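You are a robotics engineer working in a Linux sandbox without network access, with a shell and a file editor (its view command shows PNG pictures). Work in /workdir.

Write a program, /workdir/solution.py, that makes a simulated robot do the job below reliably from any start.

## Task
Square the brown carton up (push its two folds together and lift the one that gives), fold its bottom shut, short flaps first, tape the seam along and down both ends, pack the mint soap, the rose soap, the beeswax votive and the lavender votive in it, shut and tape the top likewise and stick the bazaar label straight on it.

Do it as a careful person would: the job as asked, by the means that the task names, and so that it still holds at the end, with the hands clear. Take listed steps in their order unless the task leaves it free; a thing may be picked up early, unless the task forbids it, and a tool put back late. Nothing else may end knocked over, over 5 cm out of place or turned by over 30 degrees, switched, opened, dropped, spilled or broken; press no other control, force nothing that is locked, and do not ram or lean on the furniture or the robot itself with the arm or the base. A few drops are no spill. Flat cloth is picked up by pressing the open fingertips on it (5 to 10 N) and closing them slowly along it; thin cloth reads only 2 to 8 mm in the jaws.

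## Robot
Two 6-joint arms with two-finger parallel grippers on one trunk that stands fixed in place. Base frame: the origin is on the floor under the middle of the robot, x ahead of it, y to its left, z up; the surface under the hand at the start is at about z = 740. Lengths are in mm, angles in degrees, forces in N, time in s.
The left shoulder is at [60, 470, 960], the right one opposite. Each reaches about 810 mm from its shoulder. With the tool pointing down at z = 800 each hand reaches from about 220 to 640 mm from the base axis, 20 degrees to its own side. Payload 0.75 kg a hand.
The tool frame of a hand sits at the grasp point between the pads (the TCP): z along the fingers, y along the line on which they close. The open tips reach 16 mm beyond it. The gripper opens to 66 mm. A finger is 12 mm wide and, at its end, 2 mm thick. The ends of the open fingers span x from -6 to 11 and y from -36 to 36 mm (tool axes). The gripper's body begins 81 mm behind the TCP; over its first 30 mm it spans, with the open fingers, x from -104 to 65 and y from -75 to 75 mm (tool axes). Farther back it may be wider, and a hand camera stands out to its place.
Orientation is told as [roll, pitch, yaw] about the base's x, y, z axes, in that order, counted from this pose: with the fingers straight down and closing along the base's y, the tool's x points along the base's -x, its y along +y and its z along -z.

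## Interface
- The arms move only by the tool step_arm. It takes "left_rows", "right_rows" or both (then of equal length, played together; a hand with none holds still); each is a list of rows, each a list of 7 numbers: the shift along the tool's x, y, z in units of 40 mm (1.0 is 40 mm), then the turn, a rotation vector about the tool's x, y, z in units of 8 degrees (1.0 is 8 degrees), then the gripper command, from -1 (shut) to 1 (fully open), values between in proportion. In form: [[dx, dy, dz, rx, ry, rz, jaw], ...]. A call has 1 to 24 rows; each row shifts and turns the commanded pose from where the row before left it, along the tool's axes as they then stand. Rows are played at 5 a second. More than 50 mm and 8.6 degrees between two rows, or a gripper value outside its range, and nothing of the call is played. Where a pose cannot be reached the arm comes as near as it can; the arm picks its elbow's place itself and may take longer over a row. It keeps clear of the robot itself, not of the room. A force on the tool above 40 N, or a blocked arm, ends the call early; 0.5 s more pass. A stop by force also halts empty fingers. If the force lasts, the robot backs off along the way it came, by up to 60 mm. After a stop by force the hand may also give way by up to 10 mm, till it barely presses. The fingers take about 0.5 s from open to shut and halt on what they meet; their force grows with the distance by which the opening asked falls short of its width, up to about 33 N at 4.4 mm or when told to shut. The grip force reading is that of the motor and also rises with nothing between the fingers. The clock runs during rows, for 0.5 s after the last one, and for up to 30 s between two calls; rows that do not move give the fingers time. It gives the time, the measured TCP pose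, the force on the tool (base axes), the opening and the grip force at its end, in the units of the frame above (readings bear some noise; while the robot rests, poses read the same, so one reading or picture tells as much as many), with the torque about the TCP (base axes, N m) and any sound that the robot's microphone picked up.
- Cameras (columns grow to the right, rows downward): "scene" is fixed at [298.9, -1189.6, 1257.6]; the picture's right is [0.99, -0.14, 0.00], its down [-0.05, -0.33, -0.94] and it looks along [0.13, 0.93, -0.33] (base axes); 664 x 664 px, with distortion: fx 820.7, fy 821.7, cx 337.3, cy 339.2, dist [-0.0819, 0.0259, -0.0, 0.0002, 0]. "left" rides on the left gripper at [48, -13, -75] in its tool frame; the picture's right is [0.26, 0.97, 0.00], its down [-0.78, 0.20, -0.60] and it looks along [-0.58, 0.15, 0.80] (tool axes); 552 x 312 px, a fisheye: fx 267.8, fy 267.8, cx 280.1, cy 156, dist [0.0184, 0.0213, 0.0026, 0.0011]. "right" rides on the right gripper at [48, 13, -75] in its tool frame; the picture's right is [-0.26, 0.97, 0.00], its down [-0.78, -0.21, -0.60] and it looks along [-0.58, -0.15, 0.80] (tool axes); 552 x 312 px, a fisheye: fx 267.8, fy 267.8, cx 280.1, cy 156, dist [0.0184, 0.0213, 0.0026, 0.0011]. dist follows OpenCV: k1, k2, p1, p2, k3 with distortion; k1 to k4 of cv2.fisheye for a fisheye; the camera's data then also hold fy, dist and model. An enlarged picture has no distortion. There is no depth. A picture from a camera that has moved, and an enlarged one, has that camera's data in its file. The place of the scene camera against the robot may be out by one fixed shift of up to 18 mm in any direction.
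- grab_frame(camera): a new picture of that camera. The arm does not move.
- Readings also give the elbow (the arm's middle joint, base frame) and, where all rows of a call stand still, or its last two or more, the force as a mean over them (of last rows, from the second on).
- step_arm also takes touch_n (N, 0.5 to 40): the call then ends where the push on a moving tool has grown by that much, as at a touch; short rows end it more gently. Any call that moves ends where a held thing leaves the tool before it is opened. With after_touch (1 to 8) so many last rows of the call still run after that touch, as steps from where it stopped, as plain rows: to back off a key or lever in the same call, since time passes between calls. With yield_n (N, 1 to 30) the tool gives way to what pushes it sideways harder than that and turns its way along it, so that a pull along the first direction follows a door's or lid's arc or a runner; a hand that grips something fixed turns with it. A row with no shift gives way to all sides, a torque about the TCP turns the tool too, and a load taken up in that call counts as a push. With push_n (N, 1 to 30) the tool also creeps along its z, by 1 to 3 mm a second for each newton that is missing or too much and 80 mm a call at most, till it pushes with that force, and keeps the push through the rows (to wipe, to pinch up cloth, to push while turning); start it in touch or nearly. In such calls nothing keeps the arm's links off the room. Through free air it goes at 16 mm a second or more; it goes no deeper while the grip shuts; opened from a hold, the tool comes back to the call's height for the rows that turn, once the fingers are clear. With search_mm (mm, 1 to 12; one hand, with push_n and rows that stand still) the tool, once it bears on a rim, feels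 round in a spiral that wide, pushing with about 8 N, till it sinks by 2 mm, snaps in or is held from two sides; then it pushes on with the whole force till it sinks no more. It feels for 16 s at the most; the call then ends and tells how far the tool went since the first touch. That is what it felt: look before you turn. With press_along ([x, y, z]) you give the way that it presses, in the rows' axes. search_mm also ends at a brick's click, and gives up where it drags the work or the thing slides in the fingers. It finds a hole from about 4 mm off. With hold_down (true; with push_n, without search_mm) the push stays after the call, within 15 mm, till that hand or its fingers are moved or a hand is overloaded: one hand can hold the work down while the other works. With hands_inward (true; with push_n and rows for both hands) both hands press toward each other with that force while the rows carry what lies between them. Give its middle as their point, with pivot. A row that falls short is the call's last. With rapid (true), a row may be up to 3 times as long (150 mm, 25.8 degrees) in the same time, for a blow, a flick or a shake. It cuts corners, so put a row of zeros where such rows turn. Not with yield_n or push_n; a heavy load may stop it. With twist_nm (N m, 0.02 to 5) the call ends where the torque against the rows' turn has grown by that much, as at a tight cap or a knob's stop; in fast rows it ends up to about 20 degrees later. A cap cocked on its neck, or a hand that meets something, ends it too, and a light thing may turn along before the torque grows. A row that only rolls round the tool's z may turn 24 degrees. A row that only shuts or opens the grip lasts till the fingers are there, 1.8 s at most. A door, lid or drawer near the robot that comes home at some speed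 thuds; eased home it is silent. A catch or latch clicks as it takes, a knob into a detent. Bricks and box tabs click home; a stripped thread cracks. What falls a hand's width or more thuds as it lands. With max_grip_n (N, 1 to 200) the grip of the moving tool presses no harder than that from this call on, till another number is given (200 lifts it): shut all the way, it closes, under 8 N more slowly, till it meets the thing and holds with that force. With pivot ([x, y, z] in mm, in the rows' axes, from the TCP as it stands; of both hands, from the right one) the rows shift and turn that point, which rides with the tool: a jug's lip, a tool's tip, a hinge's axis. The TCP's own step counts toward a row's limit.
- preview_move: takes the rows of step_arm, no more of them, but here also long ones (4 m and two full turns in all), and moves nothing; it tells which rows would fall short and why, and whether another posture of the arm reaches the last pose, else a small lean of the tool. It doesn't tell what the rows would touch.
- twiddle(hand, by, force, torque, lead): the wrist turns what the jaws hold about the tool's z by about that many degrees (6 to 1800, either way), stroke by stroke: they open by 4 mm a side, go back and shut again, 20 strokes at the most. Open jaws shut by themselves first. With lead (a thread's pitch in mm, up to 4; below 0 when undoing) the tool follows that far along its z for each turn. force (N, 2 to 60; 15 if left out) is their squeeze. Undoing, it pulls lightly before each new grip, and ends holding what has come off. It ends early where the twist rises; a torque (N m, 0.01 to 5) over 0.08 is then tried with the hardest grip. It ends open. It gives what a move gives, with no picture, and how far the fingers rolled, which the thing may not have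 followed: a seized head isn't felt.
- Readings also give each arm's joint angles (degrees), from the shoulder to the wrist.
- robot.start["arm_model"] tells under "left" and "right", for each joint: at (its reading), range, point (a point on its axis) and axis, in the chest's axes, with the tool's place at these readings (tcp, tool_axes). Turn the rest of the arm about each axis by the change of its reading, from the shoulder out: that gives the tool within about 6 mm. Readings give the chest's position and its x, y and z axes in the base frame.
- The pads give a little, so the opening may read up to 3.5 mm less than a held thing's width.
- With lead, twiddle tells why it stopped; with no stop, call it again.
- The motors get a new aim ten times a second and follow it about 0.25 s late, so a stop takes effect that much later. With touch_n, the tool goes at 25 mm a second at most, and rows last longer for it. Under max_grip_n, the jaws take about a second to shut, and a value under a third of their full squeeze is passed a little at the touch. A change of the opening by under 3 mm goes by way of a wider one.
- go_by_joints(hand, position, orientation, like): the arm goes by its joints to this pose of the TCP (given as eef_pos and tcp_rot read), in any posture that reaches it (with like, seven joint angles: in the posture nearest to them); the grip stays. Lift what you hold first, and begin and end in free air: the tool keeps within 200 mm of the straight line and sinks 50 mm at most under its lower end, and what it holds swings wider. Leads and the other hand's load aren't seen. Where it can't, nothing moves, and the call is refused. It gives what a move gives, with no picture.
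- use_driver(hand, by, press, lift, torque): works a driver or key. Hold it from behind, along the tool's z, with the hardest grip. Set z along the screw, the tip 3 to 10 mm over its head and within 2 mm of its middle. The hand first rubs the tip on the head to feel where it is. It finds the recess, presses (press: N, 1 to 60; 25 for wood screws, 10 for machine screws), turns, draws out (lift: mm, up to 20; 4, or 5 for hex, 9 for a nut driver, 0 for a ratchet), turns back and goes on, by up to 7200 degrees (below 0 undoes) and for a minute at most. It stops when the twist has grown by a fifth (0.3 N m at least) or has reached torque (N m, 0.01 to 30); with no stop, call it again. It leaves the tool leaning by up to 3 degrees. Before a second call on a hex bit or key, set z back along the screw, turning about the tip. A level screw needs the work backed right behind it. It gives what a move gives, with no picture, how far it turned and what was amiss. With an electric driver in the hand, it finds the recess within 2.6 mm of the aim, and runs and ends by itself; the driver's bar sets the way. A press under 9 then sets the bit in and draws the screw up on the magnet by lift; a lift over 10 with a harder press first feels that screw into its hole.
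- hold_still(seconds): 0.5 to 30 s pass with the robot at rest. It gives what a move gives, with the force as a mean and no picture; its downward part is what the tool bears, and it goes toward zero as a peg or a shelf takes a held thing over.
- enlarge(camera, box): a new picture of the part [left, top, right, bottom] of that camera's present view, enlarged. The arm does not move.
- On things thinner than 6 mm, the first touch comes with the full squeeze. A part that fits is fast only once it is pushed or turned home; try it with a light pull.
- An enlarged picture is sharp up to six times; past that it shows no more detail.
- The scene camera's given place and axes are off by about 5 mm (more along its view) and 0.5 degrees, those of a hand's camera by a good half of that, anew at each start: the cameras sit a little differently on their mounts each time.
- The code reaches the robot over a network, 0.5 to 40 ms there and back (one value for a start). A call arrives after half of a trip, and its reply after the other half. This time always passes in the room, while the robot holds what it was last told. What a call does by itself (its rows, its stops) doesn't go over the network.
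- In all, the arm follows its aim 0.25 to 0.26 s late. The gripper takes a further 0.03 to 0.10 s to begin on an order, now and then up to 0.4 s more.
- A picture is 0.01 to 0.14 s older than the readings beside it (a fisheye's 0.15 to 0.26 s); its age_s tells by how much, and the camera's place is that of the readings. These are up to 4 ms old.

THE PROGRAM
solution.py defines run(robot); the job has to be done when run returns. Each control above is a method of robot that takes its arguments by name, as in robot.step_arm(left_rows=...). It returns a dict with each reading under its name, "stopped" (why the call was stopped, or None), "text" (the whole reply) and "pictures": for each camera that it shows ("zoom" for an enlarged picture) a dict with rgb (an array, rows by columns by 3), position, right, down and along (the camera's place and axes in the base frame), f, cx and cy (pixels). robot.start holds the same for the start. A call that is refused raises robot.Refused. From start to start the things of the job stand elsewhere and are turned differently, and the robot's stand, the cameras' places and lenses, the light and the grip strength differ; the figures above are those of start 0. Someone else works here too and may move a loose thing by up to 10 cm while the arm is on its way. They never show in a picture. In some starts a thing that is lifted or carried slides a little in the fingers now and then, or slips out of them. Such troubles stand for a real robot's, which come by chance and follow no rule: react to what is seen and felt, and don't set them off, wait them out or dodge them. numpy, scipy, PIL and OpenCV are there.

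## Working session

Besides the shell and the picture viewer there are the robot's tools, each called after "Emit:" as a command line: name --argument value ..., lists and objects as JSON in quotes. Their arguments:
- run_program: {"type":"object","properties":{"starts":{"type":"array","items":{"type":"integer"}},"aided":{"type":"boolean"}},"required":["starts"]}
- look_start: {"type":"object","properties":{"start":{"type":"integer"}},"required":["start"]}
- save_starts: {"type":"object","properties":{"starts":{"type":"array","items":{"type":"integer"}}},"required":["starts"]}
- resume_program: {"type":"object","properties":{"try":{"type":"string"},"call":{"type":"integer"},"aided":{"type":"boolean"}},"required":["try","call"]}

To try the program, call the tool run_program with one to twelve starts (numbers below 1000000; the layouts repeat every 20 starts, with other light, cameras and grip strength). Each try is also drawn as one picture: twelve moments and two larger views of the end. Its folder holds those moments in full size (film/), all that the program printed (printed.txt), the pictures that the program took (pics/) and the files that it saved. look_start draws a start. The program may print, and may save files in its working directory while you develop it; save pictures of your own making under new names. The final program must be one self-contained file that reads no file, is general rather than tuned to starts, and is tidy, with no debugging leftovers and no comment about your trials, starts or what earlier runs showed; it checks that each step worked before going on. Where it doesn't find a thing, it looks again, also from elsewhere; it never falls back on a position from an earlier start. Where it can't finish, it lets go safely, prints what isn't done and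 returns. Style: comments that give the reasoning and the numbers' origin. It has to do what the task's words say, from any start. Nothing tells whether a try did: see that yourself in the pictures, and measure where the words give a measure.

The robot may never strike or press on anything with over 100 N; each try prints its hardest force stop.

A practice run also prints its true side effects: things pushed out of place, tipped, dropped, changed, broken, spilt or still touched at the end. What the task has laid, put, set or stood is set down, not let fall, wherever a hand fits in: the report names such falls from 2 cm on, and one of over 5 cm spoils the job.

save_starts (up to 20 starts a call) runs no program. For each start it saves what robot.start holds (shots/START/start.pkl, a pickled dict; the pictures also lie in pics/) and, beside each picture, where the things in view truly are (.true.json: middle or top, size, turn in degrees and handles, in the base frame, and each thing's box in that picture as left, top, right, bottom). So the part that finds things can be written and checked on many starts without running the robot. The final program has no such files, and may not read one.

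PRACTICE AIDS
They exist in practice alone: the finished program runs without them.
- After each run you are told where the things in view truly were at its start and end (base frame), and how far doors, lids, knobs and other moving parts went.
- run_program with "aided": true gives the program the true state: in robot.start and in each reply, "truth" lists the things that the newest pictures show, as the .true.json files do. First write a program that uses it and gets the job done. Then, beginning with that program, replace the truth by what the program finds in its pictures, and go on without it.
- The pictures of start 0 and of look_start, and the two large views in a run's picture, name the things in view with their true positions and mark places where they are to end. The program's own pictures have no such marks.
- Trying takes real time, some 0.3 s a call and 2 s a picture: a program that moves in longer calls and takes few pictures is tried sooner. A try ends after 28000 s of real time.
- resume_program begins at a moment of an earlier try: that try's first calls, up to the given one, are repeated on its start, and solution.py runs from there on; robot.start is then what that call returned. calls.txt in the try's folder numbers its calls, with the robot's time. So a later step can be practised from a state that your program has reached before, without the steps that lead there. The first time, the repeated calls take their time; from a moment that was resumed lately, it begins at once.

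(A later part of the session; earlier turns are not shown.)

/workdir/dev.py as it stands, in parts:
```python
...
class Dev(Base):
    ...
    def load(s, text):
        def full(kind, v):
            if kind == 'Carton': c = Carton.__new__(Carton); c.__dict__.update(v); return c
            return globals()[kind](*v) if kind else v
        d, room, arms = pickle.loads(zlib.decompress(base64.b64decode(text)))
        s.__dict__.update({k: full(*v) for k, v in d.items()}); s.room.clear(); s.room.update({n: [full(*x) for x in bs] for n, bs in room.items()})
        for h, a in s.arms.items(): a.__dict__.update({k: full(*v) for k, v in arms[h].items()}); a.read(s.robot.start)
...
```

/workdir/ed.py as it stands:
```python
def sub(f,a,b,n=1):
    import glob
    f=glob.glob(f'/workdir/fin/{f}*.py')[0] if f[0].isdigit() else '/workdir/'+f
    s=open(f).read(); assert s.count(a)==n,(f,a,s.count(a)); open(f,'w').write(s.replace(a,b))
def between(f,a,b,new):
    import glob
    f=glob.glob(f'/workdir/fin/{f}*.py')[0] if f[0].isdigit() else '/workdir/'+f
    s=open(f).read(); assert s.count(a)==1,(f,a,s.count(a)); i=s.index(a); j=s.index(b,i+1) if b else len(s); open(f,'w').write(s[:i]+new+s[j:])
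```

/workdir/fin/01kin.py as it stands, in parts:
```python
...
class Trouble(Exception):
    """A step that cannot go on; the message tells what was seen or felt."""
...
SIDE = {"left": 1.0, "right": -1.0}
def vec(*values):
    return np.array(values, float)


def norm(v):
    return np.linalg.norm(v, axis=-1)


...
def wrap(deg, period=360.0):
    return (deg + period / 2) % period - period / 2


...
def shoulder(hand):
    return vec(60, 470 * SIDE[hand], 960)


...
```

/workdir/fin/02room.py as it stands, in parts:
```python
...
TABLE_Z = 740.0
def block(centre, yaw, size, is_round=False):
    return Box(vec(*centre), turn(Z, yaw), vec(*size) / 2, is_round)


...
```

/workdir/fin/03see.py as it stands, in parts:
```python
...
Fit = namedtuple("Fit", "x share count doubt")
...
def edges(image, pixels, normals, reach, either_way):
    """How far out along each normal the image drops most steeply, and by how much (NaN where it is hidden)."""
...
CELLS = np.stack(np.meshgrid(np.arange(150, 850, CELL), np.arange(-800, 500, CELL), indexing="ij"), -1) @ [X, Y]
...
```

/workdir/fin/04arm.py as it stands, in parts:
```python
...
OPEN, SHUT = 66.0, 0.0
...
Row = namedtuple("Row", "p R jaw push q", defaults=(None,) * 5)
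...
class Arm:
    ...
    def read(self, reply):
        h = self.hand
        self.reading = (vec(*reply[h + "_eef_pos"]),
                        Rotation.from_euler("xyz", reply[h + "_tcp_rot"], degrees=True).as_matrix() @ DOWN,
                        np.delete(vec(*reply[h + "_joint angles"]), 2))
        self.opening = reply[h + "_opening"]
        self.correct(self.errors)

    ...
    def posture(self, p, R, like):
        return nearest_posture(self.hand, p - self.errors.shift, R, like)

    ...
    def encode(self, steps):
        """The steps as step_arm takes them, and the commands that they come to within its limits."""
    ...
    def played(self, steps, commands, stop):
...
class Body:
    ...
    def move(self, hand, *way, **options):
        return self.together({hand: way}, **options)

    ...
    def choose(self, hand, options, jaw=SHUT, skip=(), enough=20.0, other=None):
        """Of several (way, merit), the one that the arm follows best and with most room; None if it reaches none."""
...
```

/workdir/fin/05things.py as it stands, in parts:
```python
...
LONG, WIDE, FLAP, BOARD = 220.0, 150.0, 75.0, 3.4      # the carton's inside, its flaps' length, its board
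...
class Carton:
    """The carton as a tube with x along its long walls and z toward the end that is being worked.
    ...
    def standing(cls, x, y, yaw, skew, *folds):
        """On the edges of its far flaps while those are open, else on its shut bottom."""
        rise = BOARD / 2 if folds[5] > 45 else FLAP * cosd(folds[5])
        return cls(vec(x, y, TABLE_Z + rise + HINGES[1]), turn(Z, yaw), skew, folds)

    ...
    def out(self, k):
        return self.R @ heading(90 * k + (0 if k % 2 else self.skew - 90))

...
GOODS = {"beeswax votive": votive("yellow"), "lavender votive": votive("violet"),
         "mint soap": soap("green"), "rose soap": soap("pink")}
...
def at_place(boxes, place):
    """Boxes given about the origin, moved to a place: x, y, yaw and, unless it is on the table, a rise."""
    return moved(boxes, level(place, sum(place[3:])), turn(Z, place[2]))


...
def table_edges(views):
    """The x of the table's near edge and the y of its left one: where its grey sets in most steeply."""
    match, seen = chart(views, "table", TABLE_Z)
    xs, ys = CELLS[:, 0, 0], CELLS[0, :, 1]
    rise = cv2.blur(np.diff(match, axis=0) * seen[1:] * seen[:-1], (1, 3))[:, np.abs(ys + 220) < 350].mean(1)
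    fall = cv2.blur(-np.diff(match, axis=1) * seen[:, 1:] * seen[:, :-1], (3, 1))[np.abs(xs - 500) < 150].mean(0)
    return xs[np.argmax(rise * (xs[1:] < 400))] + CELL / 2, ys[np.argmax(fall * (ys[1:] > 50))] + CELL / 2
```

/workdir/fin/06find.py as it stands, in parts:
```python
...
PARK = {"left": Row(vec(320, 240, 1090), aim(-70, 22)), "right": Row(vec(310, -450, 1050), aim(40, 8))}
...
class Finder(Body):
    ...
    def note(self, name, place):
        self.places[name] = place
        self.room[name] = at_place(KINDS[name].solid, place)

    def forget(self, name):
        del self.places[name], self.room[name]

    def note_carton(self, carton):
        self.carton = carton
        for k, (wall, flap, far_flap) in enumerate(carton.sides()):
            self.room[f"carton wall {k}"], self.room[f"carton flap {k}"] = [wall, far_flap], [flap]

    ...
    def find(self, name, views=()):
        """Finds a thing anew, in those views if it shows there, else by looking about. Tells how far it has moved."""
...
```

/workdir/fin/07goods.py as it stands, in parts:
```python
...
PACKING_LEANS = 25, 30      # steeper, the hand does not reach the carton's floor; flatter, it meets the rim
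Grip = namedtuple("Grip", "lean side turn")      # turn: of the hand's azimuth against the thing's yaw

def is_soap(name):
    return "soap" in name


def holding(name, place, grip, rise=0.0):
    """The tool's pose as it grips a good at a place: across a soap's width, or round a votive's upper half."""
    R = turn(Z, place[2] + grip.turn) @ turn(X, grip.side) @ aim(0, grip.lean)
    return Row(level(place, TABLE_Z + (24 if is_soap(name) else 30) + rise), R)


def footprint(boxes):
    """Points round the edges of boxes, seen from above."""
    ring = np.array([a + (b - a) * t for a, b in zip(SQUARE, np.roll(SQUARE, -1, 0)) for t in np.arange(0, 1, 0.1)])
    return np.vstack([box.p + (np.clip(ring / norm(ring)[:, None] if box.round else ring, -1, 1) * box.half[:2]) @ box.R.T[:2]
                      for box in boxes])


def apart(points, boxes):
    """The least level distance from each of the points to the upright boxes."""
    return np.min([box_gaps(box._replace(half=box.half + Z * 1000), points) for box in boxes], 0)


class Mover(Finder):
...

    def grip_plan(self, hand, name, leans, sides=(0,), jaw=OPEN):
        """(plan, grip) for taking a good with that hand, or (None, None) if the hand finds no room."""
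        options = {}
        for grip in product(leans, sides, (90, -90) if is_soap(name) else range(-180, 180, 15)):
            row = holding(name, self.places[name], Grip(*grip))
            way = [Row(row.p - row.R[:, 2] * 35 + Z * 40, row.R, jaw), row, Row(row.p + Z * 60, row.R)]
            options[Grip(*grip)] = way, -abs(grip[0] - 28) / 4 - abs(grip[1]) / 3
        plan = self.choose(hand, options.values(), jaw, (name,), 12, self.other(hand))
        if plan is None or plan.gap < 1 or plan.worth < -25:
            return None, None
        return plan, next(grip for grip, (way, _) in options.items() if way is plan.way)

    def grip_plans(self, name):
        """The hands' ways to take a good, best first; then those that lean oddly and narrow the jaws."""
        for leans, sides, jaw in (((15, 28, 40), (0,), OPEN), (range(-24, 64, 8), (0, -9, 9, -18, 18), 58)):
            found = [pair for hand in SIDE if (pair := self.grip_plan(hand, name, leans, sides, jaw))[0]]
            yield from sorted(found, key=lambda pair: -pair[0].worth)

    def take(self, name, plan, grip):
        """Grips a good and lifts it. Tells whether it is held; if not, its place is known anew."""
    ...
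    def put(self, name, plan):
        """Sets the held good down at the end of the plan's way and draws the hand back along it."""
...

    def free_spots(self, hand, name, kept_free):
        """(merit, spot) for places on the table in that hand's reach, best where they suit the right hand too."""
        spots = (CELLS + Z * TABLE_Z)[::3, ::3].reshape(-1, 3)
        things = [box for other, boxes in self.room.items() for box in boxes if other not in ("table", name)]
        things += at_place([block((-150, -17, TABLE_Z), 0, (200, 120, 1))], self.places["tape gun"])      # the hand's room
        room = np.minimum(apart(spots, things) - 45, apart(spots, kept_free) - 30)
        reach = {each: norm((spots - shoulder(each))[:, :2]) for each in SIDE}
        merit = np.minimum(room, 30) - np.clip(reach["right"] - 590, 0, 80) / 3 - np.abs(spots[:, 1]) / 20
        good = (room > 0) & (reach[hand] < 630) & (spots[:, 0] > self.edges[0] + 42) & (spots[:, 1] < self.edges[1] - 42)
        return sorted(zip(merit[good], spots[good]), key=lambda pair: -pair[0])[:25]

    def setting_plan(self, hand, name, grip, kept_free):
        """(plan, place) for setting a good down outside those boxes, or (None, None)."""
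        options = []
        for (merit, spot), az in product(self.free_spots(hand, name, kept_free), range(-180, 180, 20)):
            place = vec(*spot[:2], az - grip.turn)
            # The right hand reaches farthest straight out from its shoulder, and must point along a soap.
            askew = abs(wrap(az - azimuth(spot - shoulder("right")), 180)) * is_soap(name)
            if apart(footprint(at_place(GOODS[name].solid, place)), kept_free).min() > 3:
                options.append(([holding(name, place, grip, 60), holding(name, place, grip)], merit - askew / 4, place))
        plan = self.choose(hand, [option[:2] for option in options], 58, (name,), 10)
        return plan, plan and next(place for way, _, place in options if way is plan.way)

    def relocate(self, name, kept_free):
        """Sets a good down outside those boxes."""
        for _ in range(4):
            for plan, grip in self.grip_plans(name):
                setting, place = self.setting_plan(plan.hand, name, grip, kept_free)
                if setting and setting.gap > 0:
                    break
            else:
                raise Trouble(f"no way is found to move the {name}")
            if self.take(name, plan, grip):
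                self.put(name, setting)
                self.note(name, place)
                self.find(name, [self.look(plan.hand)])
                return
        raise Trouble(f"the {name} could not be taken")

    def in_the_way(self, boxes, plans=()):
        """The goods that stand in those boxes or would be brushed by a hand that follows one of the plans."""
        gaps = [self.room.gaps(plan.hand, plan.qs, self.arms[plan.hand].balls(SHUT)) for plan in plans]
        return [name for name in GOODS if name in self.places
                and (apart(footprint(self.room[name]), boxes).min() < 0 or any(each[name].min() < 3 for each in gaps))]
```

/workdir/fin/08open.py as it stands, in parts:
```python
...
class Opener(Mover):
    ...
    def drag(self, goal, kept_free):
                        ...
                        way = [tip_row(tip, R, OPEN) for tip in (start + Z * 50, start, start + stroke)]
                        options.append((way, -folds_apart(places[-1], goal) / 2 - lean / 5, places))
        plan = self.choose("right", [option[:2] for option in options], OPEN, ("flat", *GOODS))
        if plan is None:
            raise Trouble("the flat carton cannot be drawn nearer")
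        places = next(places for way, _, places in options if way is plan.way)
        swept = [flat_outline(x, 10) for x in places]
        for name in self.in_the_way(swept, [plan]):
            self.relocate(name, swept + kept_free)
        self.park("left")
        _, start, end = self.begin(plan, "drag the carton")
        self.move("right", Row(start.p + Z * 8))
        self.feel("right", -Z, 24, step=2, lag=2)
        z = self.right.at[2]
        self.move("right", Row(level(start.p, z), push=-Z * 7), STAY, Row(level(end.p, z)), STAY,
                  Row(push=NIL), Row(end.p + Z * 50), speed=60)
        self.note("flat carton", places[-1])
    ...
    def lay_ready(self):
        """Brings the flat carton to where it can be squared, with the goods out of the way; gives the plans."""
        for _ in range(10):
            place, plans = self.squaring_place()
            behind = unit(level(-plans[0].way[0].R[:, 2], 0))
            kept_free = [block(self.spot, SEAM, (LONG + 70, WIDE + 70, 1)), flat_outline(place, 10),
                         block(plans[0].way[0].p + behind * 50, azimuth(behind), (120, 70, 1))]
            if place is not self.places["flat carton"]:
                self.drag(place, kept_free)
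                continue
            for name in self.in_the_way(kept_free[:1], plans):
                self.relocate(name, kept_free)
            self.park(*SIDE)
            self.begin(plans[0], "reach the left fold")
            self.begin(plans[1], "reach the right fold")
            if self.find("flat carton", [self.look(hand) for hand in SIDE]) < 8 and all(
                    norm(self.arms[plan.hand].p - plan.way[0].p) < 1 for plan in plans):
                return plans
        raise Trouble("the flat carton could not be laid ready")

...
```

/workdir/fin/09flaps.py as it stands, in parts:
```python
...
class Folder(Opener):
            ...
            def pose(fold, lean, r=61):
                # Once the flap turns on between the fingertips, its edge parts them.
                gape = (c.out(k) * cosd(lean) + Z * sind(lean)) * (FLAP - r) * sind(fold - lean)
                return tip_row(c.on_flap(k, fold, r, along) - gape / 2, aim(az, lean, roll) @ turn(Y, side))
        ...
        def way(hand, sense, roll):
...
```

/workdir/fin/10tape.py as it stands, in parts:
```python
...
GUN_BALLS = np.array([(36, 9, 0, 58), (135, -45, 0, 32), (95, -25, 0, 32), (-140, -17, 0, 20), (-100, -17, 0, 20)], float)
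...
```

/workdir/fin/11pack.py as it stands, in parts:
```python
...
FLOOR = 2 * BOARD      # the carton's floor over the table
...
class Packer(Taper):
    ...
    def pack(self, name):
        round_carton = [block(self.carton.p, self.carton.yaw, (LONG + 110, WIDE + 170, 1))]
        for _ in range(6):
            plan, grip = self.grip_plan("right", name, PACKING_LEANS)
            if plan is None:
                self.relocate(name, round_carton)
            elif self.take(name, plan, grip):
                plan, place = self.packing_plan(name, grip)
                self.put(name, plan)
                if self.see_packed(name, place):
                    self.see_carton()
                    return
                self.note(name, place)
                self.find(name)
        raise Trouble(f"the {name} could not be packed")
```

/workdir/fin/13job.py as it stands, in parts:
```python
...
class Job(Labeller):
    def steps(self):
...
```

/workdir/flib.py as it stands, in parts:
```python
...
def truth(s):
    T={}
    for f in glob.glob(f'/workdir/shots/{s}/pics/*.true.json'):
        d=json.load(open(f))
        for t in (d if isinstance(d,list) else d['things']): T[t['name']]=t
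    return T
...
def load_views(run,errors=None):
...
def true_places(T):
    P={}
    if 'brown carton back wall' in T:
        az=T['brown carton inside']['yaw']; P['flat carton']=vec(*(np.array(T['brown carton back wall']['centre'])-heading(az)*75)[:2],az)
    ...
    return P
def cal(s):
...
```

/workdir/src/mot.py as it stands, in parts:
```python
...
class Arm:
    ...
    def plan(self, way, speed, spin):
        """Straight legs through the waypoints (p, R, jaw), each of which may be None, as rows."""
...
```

```bash
cd /workdir && cat > dry.py <<'E'
"""kinematic dry run of the plans: python3 dry.py layouts..."""
exec(open('/workdir/flib.py').read())
st=pickle.load(open('/workdir/shots/0/start.pkl','rb'))
class M: start=st
LAY=pickle.load(open('/workdir/layouts.pkl','rb'))
class Dry(Job):
    rows=0; out=[]; width=46
    def play(s,rows,may_stop=False,**o):
        for h,some in rows.items():
            a=s.arms[h]; st=a.steps(some); a.played(st,a.encode(st)[1],None); a.at,a.axes,a.joints=a.p,a.R,a.q; a.opening=max(a.jaw,s.width if a.jaw<1 else 0)
        s.rows+=len(some)+2.5
    def look(s,h): return None
    def refit(s,n,v): s.note(n,s.places[n]); return True
    def feel(s,*a,**k): return True
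    def fit_carton(s,views,make,guesses,spread): return Fit(guesses[0],1,100,np.zeros(12))
    def see_packed(s,n,p): s.note(n,np.r_[p,FLOOR]); return True
    def push_open(s,l,r,k): s.move('left',*l.way); s.move('right',*r.way,Row(r.way[-1].p+Z*100))
    def take_gun(s): s.width=22; super().take_gun(); s.width=46
    def see_gun_in_hand(s):
        p,R=s.gun; s.right.load=np.column_stack([p+GUN_BALLS[:,:3]@R.T,GUN_BALLS[:,3]]); return True
    def roll(s,*m,**k):
        r=super().roll(*m,**k); return r+X*20*(m[-1][:2]==(-124,9))-Z*9*(m[-1][:2]==(128,6))
    def begin(s,plan,what):
        if plan and (plan.gap<4 or plan.worth<-5 or V): s.out.append(f'{plan.hand[0]}:{what}:{plan.gap:.0f}/{plan.worth:.0f}')
        if what.startswith('set the') and 'carton wall 0' not in s.room or what.startswith('set') and plan and plan.way[0].p[2]<900: s.out.append('MOVE '+what[8:12])
        return super().begin(plan,what)
def setup(n):
    b=Dry(M); P,b.edges=LAY[n]; b.out=[]
    for k in P: b.note(k,P[k])
    for h in SIDE: a=b.arms[h]; a.q=a.posture(PARK[h].p,PARK[h].R,a.q); a.at,a.axes=a.p,a.R=a.pose(a.q); a.joints=a.q
    return b
V=os.environ.get('V')
if __name__=='__main__':
  for n in map(int,sys.argv[1:]):
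    b=setup(n); t0=time.time()
    try:
        for what,step in b.steps()[1:]:
            t=time.time(); step()
            if time.time()-t>25: b.out.append(f'[{what} {time.time()-t:.0f}s]')
    except Trouble as e: b.out.append(f'TROUBLE {what}: {e}')
    print(n,f'{time.time()-t0:.0f}s sim {b.rows/5:.0f}',' | '.join(b.out),flush=True)
E
cat > /tmp/lay.py <<'E'
exec(open('/workdir/flib.py').read())
G={15:((538,-579,5),(238,138)),19:((560,-601,11),(288,183)),13:((504,-451,10),(290,340))}
L={}
for s in range(20):
    P=true_places(truth(s))
    if s<10: V=load_views(f'066_start{s}',cal(s)[1]); P.update(true_places(V[-1].info['truth'])); e=table_edges(V)
    else:
        g,e=G.get(s,((520,-520,10),(min(290,min(P[n][0] for n in GOODS)-40),300))); P.setdefault('tape gun',vec(*g))
    L[s]=P,tuple(map(float,e)); print(s,{k[:4]:v.round().astype(int).tolist() for k,v in P.items()},L[s][1])
pickle.dump(L,open('/workdir/layouts.pkl','wb'))
E
python3 /tmp/lay.py; V=1 timeout 550 python3 dry.py 1
```

```text
0 {'flat': [463, -179, -97], 'bees': [385, 200, 64], 'lave': [567, 69, 111], 'mint': [352, 87, 80], 'rose': [454, 107, 168], 'labe': [561, 187, 15], 'tape': [516, -468, 22]} (247.5, 292.5)
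1 {'flat': [372, -222, -97], 'bees': [461, 15, 168], 'lave': [427, 91, 20], 'mint': [339, 46, 58], 'rose': [600, -125, 38], 'labe': [571, 117, 4], 'tape': [463, -498, 14]} (232.5, 237.5)
2 {'flat': [463, -211, -109], 'bees': [492, 93, -67], 'lave': [605, 75, 20], 'mint': [350, 62, 69], 'rose': [384, 198, 153], 'labe': [592, 201, 4], 'tape': [605, -490, 4]} (287.5, 297.5)
3 {'flat': [490, -292, -56], 'bees': [340, 112, -119], 'lave': [480, -2, 153], 'mint': [624, -140, -44], 'rose': [412, 90, 178], 'labe': [629, 44, 7], 'tape': [589, -583, 11]} (287.5, 187.5)
4 {'flat': [434, -255, -81], 'bees': [362, 176, 75], 'lave': [588, -55, 166], 'mint': [400, 5, -169], 'rose': [498, 144, 17], 'labe': [591, 126, 6], 'tape': [557, -495, 11]} (342.5, 237.5)
5 {'flat': [427, -244, -91], 'bees': [422, 37, -78], 'lave': [557, -18, 31], 'mint': [305, 54, 81], 'rose': [446, 185, 91], 'labe': [574, 112, -9], 'tape': [540, -500, 11]} (237.5, 237.5)
6 {'flat': [460, -275, -90], 'bees': [319, 124, -165], 'lave': [343, -8, 25], 'mint': [486, -53, -88], 'rose': [516, 127, 97], 'labe': [625, 70, 0], 'tape': [504, -601, 10]} (287.5, 192.5)
7 {'flat': [438, -213, -78], 'bees': [394, 236, -138], 'lave': [431, 33, -157], 'mint': [397, 140, -68], 'rose': [605, 219, 108], 'labe': [535, 99, -11], 'tape': [526, -479, 2]} (282.5, 282.5)
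8 {'flat': [486, -193, -65], 'bees': [393, 113, -170], 'lave': [483, 77, 166], 'mint': [392, 204, 61], 'rose': [517, 201, -69], 'labe': [644, 117, 14], 'tape': [623, -424, 14]} (292.5, 292.5)
9 {'flat': [349, -317, -87], 'bees': [345, 120, -22], 'lave': [355, -53, 12], 'mint': [367, 30, -105], 'rose': [467, 64, 93], 'labe': [586, -47, 5], 'tape': [447, -605, 25]} (242.5, 147.5)
10 {'flat': [435, -221, -93], 'bees': [550, 10, 175], 'lave': [460, 52, 46], 'mint': [297, 37, 89], 'rose': [410, 147, 34], 'labe': [567, 125, 0], 'tape': [520, -520, 10]} (257.0, 300.0)
11 {'flat': [493, -222, -62], 'bees': [417, 96, 5], 'lave': [491, 15, -50], 'mint': [301, -13, 81], 'rose': [318, 83, -128], 'labe': [543, 151, -6], 'tape': [520, -520, 10]} (261.0, 300.0)
12 {'flat': [460, -175, -90], 'bees': [345, 150, 126], 'lave': [619, 51, 103], 'mint': [523, 79, 117], 'rose': [494, 236, -41], 'labe': [625, 170, 0], 'tape': [520, -520, 10]} (290.0, 300.0)
13 {'flat': [460, -125, -90], 'bees': [401, 97, 82], 'lave': [643, 102, 173], 'mint': [413, 246, -174], 'rose': [516, 263, -86], 'labe': [625, 220, 0], 'tape': [504, -451, 10]} (290.0, 340.0)
14 {'flat': [498, -203, -82], 'bees': [348, 116, 92], 'lave': [439, 173, 180], 'mint': [468, 55, 26], 'rose': [546, 148, 175], 'labe': [642, 61, 25], 'tape': [520, -520, 10]} (290.0, 300.0)
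15 {'flat': [464, -312, -34], 'bees': [333, 92, 117], 'lave': [470, 17, 130], 'mint': [321, -82, -178], 'rose': [332, 4, -114], 'labe': [600, -71, -9], 'tape': [538, -579, 5]} (238.0, 138.0)
16 {'flat': [379, -127, -85], 'bees': [394, 234, -167], 'lave': [544, 163, 50], 'mint': [372, 142, 148], 'rose': [482, 272, -118], 'labe': [651, 159, 1], 'tape': [520, -520, 10]} (290.0, 300.0)
17 {'flat': [403, -153, -80], 'bees': [380, 184, 60], 'lave': [396, 111, -87], 'mint': [576, 30, 157], 'rose': [450, 274, -162], 'labe': [593, 203, 19], 'tape': [520, -520, 10]} (290.0, 300.0)
18 {'flat': [398, -225, -86], 'bees': [554, 19, -124], 'lave': [617, -90, 57], 'mint': [375, 32, 33], 'rose': [478, 136, -128], 'labe': [586, 134, 4], 'tape': [520, -520, 10]} (290.0, 300.0)
19 {'flat': [500, -296, -105], 'bees': [357, 83, 157], 'lave': [434, 30, 81], 'mint': [351, -91, 123], 'rose': [468, 143, -95], 'labe': [641, 73, -2], 'tape': [560, -601, 11]} (288.0, 183.0)
1 25s sim 415 l:grip the lavender votive:28/11 | l:set the lavender votive down:29/6 | MOVE lave | l:reach the left fold:2/1 | r:reach the right fold:15/9 | r:pinch the carton's flap:18/12 | r:pinch a short flap:27/15 | r:crease a short flap:7/4 | r:pinch a short flap:27/18 | r:crease a short flap:7/4 | l:back the carton:35/12 | r:shut the near long flap:12/7 | l:shut the far long flap:23/17 | r:grip the tape gun:27/12 | r:run the tape gun over the carton:72/19 | r:lay the tape gun down:45/12 | l:turn the carton over:9/4 | r:turn the carton over:17/16 | l:spread the long flaps:13/12 | r:spread the long flaps:48/14 | l:grip the mint soap:20/8 | l:set the mint soap down:23/29 | MOVE mint | l:grip the mint soap:23/12 | l:set the mint soap down:23/30 | MOVE mint | l:grip the mint soap:23/12 | l:set the mint soap down:23/30 | MOVE mint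 | l:grip the mint soap:23/12 | l:set the mint soap down:23/30 | MOVE mint | l:grip the mint soap:23/12 | l:set the mint soap down:23/30 | MOVE mint | l:grip the mint soap:23/12 | l:set the mint soap down:23/30 | MOVE mint | TROUBLE pack the mint soap: the mint soap could not be packed
```

```bash
cd /workdir && cat > /tmp/m1.py <<'E'
import sys; sys.argv=sys.argv[:1]; __name__='x'
exec(open('/workdir/dry.py').read())
b=setup(1)
for n in list(b.places):
    if n!='tape gun': b.forget(n)
b.note_carton(Carton.standing(400,-195,133,90,0,-25,0,-25,90,90,90,90))
name='beeswax votive'
for hand,leans in (('right',(25,30)),('left',(15,28,40,52))):
  print(hand,'   y:',*[f'{y:8d}' for y in range(160,-361 if hand=='right' else -161,-40)])
  for x in range(280,681,40):
    row=[]
    for y in range(160,-361 if hand=='right' else -161,-40):
        b.note(name,vec(x,y,0)); p,g=b.grip_plan(hand,name,leans)
        row.append(f'{p.worth:3.0f}/{g.turn:4d}' if p else '       .')
    print(f'{x:11d}',*row,flush=True)
E
python3 /tmp/m1.py
```

```text
right    y:      160      120       80       40        0      -40      -80     -120     -160     -200     -240     -280     -320     -360
        280  10/  90  10/  90  10/  90  10/ 105  10/  30  10/ -30   6/ -45        .        .        .        .        .  10/ 105  10/  90
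        320        .  10/  90  10/  90  10/  90  10/  15   9/   0        .        .        .        .        .        .        .  10/  90
        360        .  10/  75  10/  90  10/  30  10/   0        .        .        .        .   6/-165        .        .        .        .
        400        .        .  10/  75  10/   0   3/ -15        .        .        .   3/  90        .   5/-105        .        .        .
        440        .        .  10/  60  -1/  45        .        .        .        . -14/  60   2/   0        .        .        .        .
        480        .        .        .   6/  60        .        .        .        .        .        .        .        .        .   5/  75
        520        .        .        .        .   9/  30        .        .        .        .        .        .        .  11/  75  10/ 165
        560        .        .        .        .        .  10/  30        .        .        .        .        .  10/  90  11/  60  10/ 105
        600        .        .        .        .        .        .   6/  30        .        .        .  10/  90  11/  60  11/  45  11/  45
        640        .        .        .        .        .        .        .        .        .        .   5/  45   5/  45   5/  45   5/  45
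        680        .        .        .        .        .        .        .        .        .        .        .        .        .        .
left    y:      160      120       80       40        0      -40      -80     -120     -160
        280  11/-105  11/-105  11/-105  11/-105  11/-105  11/-105   7/-105        .        .
        320  11/-105  11/-105  11/-105  11/-105  11/-105   8/-105  -0/ -30        .        .
        360  11/ -90  11/-105  11/ -90  11/ -90  11/ -90   5/ -90        .        .        .
        400  11/ -90  11/ -90  11/ -90  11/ -90   8/ -90   5/ -90        .        .        .
        440  11/ -90  11/ -90  11/ -75  11/ -75  11/ -60   5/-105        .        .        .
        480  11/ -75  11/ -75  11/ -75  11/ -60  11/ -75   8/ -75        .        .        .
        520  11/ -60  11/ -60  11/ -60  11/ -60  11/ -60   7/ -60        .        .        .
        560  11/ -60  11/ -60  11/ -60  11/ -60   8/ -60 -22/ -45        .        .        .
        600  11/ -45  11/ -45  11/ -45   8/ -60        .        .        .        .        .
        640   8/   0   8/   0   7/ -30        .        .        .        .        .        .
        680        .        .        .        .        .        .        .        .        .
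```

```bash
cd /workdir && python3 - <<'E'
from ed import *
between('07','    def grip_plan(self','    def grip_plans','''    def grip_plan(self, hand, name, leans, sides=(0,), jaw=OPEN, place=None):
        """(plan, grip) for taking a good with that hand, or (None, None) if the hand finds no room."""
        options = {}
        for grip in product(leans, sides, (90, -90) if is_soap(name) else range(-180, 180, 15)):
            row = holding(name, self.places[name] if place is None else place, Grip(*grip))
            way = [Row(row.p - row.R[:, 2] * 35 + Z * 40, row.R, jaw), row, Row(row.p + Z * 60, row.R)]
            options[Grip(*grip)] = way, -abs(grip[0] - 28) / 4 - abs(grip[1]) / 3
        plan = self.choose(hand, options.values(), jaw, (name,), 12)
        if plan is None or plan.gap < 1 or plan.worth < -25:
            return None, None
        return plan, next(grip for grip, (way, _) in options.items() if way is plan.way)

''')
between('07','    def free_spots(self','    def in_the_way','''    def free_spots(self, hand, name, kept_free):
        """Places on the table in that hand's reach, best first: those with room, near where the hands pass things."""
        spots = (CELLS + Z * TABLE_Z)[::4, ::4].reshape(-1, 3)
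        things = [box for other, boxes in self.room.items() for box in boxes if other not in ("table", name)]
        things += at_place([block((-150, -17, TABLE_Z), 0, (200, 120, 1))], self.places["tape gun"])      # the hand's room
        room = np.minimum(apart(spots, things) - 45, apart(spots, kept_free) - 30)
        good = ((room > 0) & (norm((spots - shoulder(hand))[:, :2]) < 630)
                & (spots[:, 0] > self.edges[0] + 42) & (spots[:, 1] < self.edges[1] - 42))
        return spots[good][np.argsort((norm(spots - HANDOVER) / 6 - np.minimum(room, 30))[good])]

    def setting_plan(self, hand, name, grip, kept_free, for_packing):
        """(plan, place) for setting a good down outside those boxes, or (None, None)."""
        for spot in self.free_spots(hand, name, kept_free)[:60]:
            options = []
            for az in range(-180, 180, 15):
                place = vec(*spot[:2], az - grip.turn)
                askew = abs(wrap(az - 75, 180)) * is_soap(name)      # from the way the right hand points there
                if apart(footprint(at_place(GOODS[name].solid, place)), kept_free).min() > 3:
                    options.append(([holding(name, place, grip, 60), holding(name, place, grip)], -askew / 4, place))
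            plan = self.choose(hand, [option[:2] for option in options], 58, (name,), 10)
            if plan and plan.gap > 4:
                place = next(place for way, _, place in options if way is plan.way)
                packing = for_packing and self.grip_plan("right", name, PACKING_LEANS, place=place)[0]
                if not for_packing or packing and packing.worth > 4:
                    return plan, place
        return None, None

    def moving_plans(self, name, kept_free, for_packing):
        for plan, grip in self.grip_plans(name):
            setting, place = self.setting_plan(plan.hand, name, grip, kept_free, for_packing)
            if setting:
                return plan, grip, setting, place
        return None

    def relocate(self, name, kept_free, for_packing=False):
        """Sets a good down outside those boxes, and if so asked where the right hand can take it for packing."""
        for _ in range(4):
            plans = self.moving_plans(name, kept_free, for_packing)
            if plans is None:
                return False
            plan, grip, setting, place = plans
            if self.take(name, plan, grip):
                self.put(name, setting)
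                self.note(name, place)
                self.find(name, [self.look(plan.hand)])
                return True
        raise Trouble(f"the {name} could not be taken")

    def clear_away(self, name, kept_free, for_packing=False):
        """Relocates a good; where the hands find no room for that, its neighbours go first."""
        others = [other for other in GOODS if other != name and len(self.places[other]) == 3]
        others.sort(key=lambda other: norm((self.places[other] - self.places[name])[:2]))
        while not self.relocate(name, kept_free, for_packing):
            if not others:
                raise Trouble(f"no way is found to move the {name}")
            wanted = [block(self.places[name], 0, (150, 150, 1), True)] + [block(HANDOVER, 0, (110, 110, 1), True)] * for_packing
            self.relocate(others.pop(0), kept_free + wanted)

''')
sub('07','Grip = namedtuple','HANDOVER = vec(335, 65, TABLE_Z)      # beside the carton, where both hands reach well\nGrip = namedtuple')
sub('08','self.relocate(name, swept + kept_free)','self.clear_away(name, swept + kept_free)')
sub('08','self.relocate(name, kept_free)','self.clear_away(name, kept_free)')
sub('11','self.relocate(name, round_carton)','self.clear_away(name, round_carton, True)')
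sub('11','(LONG + 110, WIDE + 170, 1)','(LONG + 30, WIDE + 70, 1)')
E
(timeout 570 python3 dry.py 0 1 2 3 4 5 6 7 8 9 > /tmp/d1.txt 2>&1 &  timeout 570 python3 dry.py 10 11 12 13 14 15 16 17 18 19 > /tmp/d2.txt 2>&1; wait); cat /tmp/d1.txt /tmp/d2.txt | sed 's/ the / /g; s/l:reach left fold:[0-9/-]* | //' | cut -c1-420
```

```text
0 47s sim 838 r:lay tape gun down:2/-5 | MOVE mint | r:set mint soap down:4/-14 | MOVE rose | MOVE bees | r:set beeswax votive down:5/-16 | MOVE lave | r:lay tape gun down:2/-5 | l:lay label on:-4/-16
1 22s sim 423 MOVE lave | MOVE mint | r:set mint soap down:4/-14 | MOVE bees | MOVE lave | TROUBLE pack rose soap: no way is found to move rose soap
2 46s sim 846 MOVE bees | r:grip tape gun:27/-9 | r:lay tape gun down:-82/-276 | MOVE mint | r:set mint soap down:4/-14 | MOVE rose | MOVE bees | r:set beeswax votive down:5/-16 | MOVE lave | r:grip tape gun:27/-9 | r:lay tape gun down:-82/-276 | l:lay label on:-4/-16
3 23s sim 412 r:lay tape gun down:-70/-216 | MOVE lave | MOVE rose | MOVE bees | TROUBLE pack mint soap: no way is found to move mint soap
4 24s sim 396 MOVE mint | r:lay tape gun down:-38/-131 | r:set mint soap down:1/-19 | MOVE bees | TROUBLE pack rose soap: no way is found to move rose soap
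5 39s sim 806 MOVE bees | r:lay tape gun down:-21/-78 | r:set mint soap down:1/-24 | MOVE rose | MOVE bees | r:set beeswax votive down:5/-16 | r:lay tape gun down:-21/-78 | l:lay label on:-4/-16
6 38s sim 786 r:grip mint soap:2/0 | MOVE mint | r:grip mint soap:1/-1 | r:set mint soap down:4/-14 | MOVE rose | r:set beeswax votive down:5/-16 | l:lay label on:-4/-16
7 48s sim 840 r:grip tape gun:27/-6 | r:lay tape gun down:-2/-32 | MOVE mint | r:set mint soap down:4/-14 | l:grip rose soap:3/-2 | MOVE rose | MOVE bees | r:set beeswax votive down:5/-16 | MOVE lave | l:back carton:-12/-45 | r:grip tape gun:27/-6 | r:lay tape gun down:-2/-32 | l:lay label on:-4/-16
8 41s sim 854 MOVE bees | r:grip tape gun:27/-5 | r:lay tape gun down:-105/-338 | MOVE bees | MOVE mint | r:set mint soap down:4/-14 | MOVE rose | MOVE bees | r:set beeswax votive down:5/-15 | MOVE lave | r:grip tape gun:27/-5 | r:lay tape gun down:-105/-338 | l:lay label on:-3/-22
9 33s sim 794 MOVE lave | r:set mint soap down:4/-15 | MOVE rose | r:set beeswax votive down:5/-16 | l:lay label on:-10/-42
10 46s sim 786 r:lay tape gun down:-0/-15 | r:set mint soap down:1/-24 | MOVE rose | MOVE bees | r:set beeswax votive down:5/-15 | r:set lavender votive down:2/-3 | r:lay tape gun down:-0/-15 | l:lay label on:-4/-16
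11 1s sim 12 r:reach right fold:1/-4 | TROUBLE square carton: right arm cannot reach [ 463. -167.  957.] that way
12 35s sim 492 r:lay tape gun down:-0/-15 | MOVE mint | r:set mint soap down:4/-14 | MOVE rose | MOVE bees | r:set beeswax votive down:5/-15 | TROUBLE pack lavender votive: no way is found to move lavender votive
13 39s sim 527 MOVE rose | MOVE bees | MOVE mint | r:set mint soap down:4/-14 | MOVE rose | MOVE bees | r:set beeswax votive down:5/-15 | TROUBLE pack lavender votive: no way is found to move lavender votive
14 53s sim 875 MOVE mint | r:lay tape gun down:-0/-15 | MOVE lave | MOVE bees | MOVE mint | r:set mint soap down:4/-14 | MOVE rose | MOVE bees | r:set beeswax votive down:5/-15 | MOVE lave | r:lay tape gun down:-0/-15 | l:lay label on:-10/-43
15 65s sim 806 r:drag carton:22/-31 | MOVE mint | [square carton 31s] | r:lay tape gun down:-16/-61 | r:grip mint soap:4/1 | r:set mint soap down:4/-14 | r:set beeswax votive down:5/-16 | MOVE lave | r:lay tape gun down:-16/-61 | l:lay label on:-10/-42
16 46s sim 844 MOVE mint | r:lay tape gun down:-0/-15 | MOVE mint | r:set mint soap down:4/-14 | MOVE rose | MOVE bees | r:set beeswax votive down:5/-15 | MOVE lave | r:lay tape gun down:-0/-15 | l:lay label on:-4/-16
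17 21s sim 377 r:lay tape gun down:-0/-15 | MOVE lave | MOVE bees | MOVE rose | TROUBLE pack mint soap: no way is found to move mint soap
18 50s sim 834 MOVE mint | r:lay tape gun down:-0/-15 | MOVE mint | r:set mint soap down:4/-14 | MOVE rose | MOVE bees | r:set beeswax votive down:5/-15 | r:grip lavender votive:4/1 | r:lay tape gun down:-0/-15 | l:lay label on:-4/-16
19 58s sim 863 MOVE mint | MOVE lave | r:lay tape gun down:-41/-126 | MOVE mint | r:set mint soap down:1/-23 | MOVE bees | MOVE rose | r:set beeswax votive down:5/-16 | MOVE lave | r:lay tape gun down:-41/-126 | l:lay label on:-4/-16
```

```bash
cd /workdir; ls; wc -l fin/*.py; cat mk.sh last.sh exp.py dev.py ed.py
```

```text
__pycache__
an.py
dev.py
dry.py
ed.py
exp.py
fin
fl.py
flib.py
fp.py
gunx.py
last.sh
lay.py
layouts.pkl
lb.py
lib.py
mk.sh
mont.py
pics
pk.py
runs
shots
solution.py
sq.py
src
start0
tp.py
ut.py
   160 fin/01kin.py
    98 fin/02room.py
   254 fin/03see.py
   299 fin/04arm.py
   158 fin/05things.py
   167 fin/06find.py
   145 fin/07goods.py
   255 fin/08open.py
   173 fin/09flaps.py
   163 fin/10tape.py
    86 fin/11pack.py
    81 fin/12label.py
    18 fin/13job.py
  2057 total
#!/bin/bash
# mk.sh exp.py [checkpoint file]
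(cat fin/*.py dev.py; echo "STATE = '$([ -n "$2" ] && cat $2)'"; cat $1) > solution.py; python3 -m py_compile solution.py && echo ok $2
#!/bin/bash
rm -f pics/a.png; N=$(ls runs | tail -1 | cut -c1-3); date +%H:%M
for D in $(ls -dv runs/${N}_*); do echo "## $D" $(tail -1 $D/calls.txt | cut -c1-30); tail -${T:-200} $D/log.txt | cut -c1-${W:-220}; tail -4 $D/printed.txt | cut -c1-200; done
ls runs/${N}_*/s[0-9]*.jpg >/dev/null 2>&1 && python3 mont.py pics/a.png ${1:-4} ${2:-480} runs/${N}_*/s[0-9]*.jpg
@guarded
def run(b):
    steps=b.steps(); first=getattr(b,'done',0)
    for i,(what,step) in list(enumerate(steps))[first:]:
        b.stage=what; step(); b.done=i+1; b.__dict__.pop('gun_fit',None)
        if i: b.tell(what)
        if i in (4,10,12,13): b.snap(what[-6:].replace(' ',''),b.carton.p+Z*20,200)
        b.save(str(i))


import pickle, base64, time, zlib
np.set_printoptions(suppress=True, linewidth=200, precision=1)
LOG = open('log.txt', 'w'); REC = open('rec.pkl', 'wb'); VIEWS = open('views.pkl', 'wb')
def log(*a): print(*a, file=LOG, flush=True)
Base = [c for c in list(globals().values()) if isinstance(c, type) and issubclass(c, Body)][-1]
class Dev(Base):
    def __init__(s, robot):
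        s.n = 0; s.truth = {}; s.fresh = set(); s.stage = ''; s.t = 0
        for t in robot.start.get('truth') or []: s.truth[t['name']] = t
        super().__init__(robot)
    def call(s, name, **k):
        s.n += 1
        r = super().call(name, **k); s.t = r.get('t', s.t)
        pickle.dump((s.n, name, k, {a: x for a, x in r.items() if a not in ('pictures', 'arm_model', 'text')}), REC); REC.flush()
        if r.get('pictures'): s.fresh = set(t['name'] for t in r.get('truth') or [])
        for t in r.get('truth') or []: s.truth[t['name']] = t
        if r.get('heard'): log(f'  [{s.n}] heard', r['heard'])
        if r.get('stopped'): log(f'  [{s.n}] STOP', r['stopped'][:80])
        if name == 'grab_frame' and k['camera'] != 'scene':
            h = k['camera']
            pickle.dump(dict(n=s.n, stage=s.stage, hand=h, pic=r['pictures'][h], truth=copy.deepcopy(s.truth), fresh=s.fresh,
                             arms={a.hand: (a.reading, a.opening, np.concatenate(a.errors)) for a in s.arms.values()}), VIEWS); VIEWS.flush()
        return r
    def fit_carton(s, *a):
        f = super().fit_carton(*a); log(f'   [{s.n}] see', f.x.round()[:8], round(f.share, 2), f.count); return f
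    def begin(s, plan, what):
        if plan:
            z = plan.way[0].R[:, 2]; log(f'   [{s.n}] {plan.hand} {what}: gap {plan.gap:.0f} worth {plan.worth:.0f} az {azimuth(z):.0f} lean {np.degrees(np.arccos(-z[2])):.0f}')
        return super().begin(plan, what)
    def save(s, tag):
        """checkpoint for resume"""
        d = {k: v for k, v in s.__dict__.items() if k not in ('robot', 'arms', 'left', 'right', 'room', 'views')}
        plain = lambda v: ('Carton', v.__dict__) if isinstance(v, Carton) else ('Box', tuple(v)) if isinstance(v, Box) else ('Errors', tuple(v)) if isinstance(v, Errors) else ('Row', tuple(v)) if isinstance(v, Row) else ('', v)
        state = ({k: plain(v) for k, v in d.items()}, {n: [plain(x) for x in bs] for n, bs in s.room.items()}, {h: {k: plain(v) for k, v in a.__dict__.items()} for h, a in s.arms.items()})
        open(f'ck_{s.n}_{tag}.txt', 'w').write(base64.b64encode(zlib.compress(pickle.dumps(state))).decode()); log(f'[{s.n}] t={s.t:.0f} == {tag}')
    def load(s, text):
        def full(kind, v):
            if kind == 'Carton': c = Carton.__new__(Carton); c.__dict__.update(v); return c
            return globals()[kind](*v) if kind else v
        d, room, arms = pickle.loads(zlib.decompress(base64.b64decode(text)))
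        s.__dict__.update({k: full(*v) for k, v in d.items()}); s.room.clear(); s.room.update({n: [full(*x) for x in bs] for n, bs in room.items()})
        for h, a in s.arms.items(): a.__dict__.update({k: full(*v) for k, v in arms[h].items()}); a.read(s.robot.start)
    def snap(s, name, centre, half=230):
        if not hasattr(s, 'scene'): s.scene = {k: v for k, v in s.call('grab_frame', camera='scene')['pictures']['scene'].items() if k != 'rgb'}
        c = s.scene; d = centre - vec(*c['position']); d = vec(d @ c['right'], d @ c['down'], d @ c['along']); px = d[:2] / d[2] * c['f'] + vec(c['cx'], c['cy'])
        r = min(c['f'] * half / norm(d), 331); px = np.clip(px, r, 663 - r)
        im = s.call('enlarge', camera='scene', box=[int(a) for a in (*(px - r), *(px + r))])['pictures']['zoom']['rgb']
        cv2.imwrite(f's{s.n:03d}_{name}.jpg', np.asarray(im)[..., ::-1])
    def tell(s, tag=''):
        T = s.truth; g = lambda n, k='now': T.get('brown carton ' + n, {}).get(k, np.nan)
        log(f'[{s.n}] t={s.t:.0f} {tag} | inside', np.array(g('inside', 'centre')), g('inside', 'yaw'), 'tilt', g('inside', 'tilt'), 'walls', [g(n + ' wall') for n in ('left', 'right', 'back')],
            'bottom', [g(n + ' bottom flap') for n in ('left', 'right', 'front', 'back')], 'top', [g(n + ' top flap') for n in ('left', 'right', 'front', 'back')])
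def guarded(f):
    def run(robot):
        b = Dev(robot)
        if STATE: b.load(STATE)
        try: f(b)
        except Trouble as e: log(f'[{b.n}] TROUBLE', b.stage, e); b.snap('trouble', vec(420, -200, 820), 380)
        except Exception: import traceback; log(traceback.format_exc()[-900:])
    return run
def guninfo(b, tag=''):
    t = b.truth['red tape gun']; a = b.right; p, R = b.gun; f = getattr(b, 'gun_fit', None)
    log(f'[{b.n}] gun', tag, 'fresh', 'red tape gun' in b.fresh, 'true in tool', a.axes.T @ (vec(*t['centre']) - a.at), 'fit', p, f and (f.x, round(f.share, 2), f.count), 'o', a.opening)
    log('     ', {k: v for k, v in t.items() if k not in ('name', 'box')})
def sub(f,a,b,n=1):
    import glob
    f=glob.glob(f'/workdir/fin/{f}*.py')[0] if f[0].isdigit() else '/workdir/'+f
    s=open(f).read(); assert s.count(a)==n,(f,a,s.count(a)); open(f,'w').write(s.replace(a,b))
def between(f,a,b,new):
    import glob
    f=glob.glob(f'/workdir/fin/{f}*.py')[0] if f[0].isdigit() else '/workdir/'+f
    s=open(f).read(); assert s.count(a)==1,(f,a,s.count(a)); i=s.index(a); j=s.index(b,i+1) if b else len(s); open(f,'w').write(s[:i]+new+s[j:])
```

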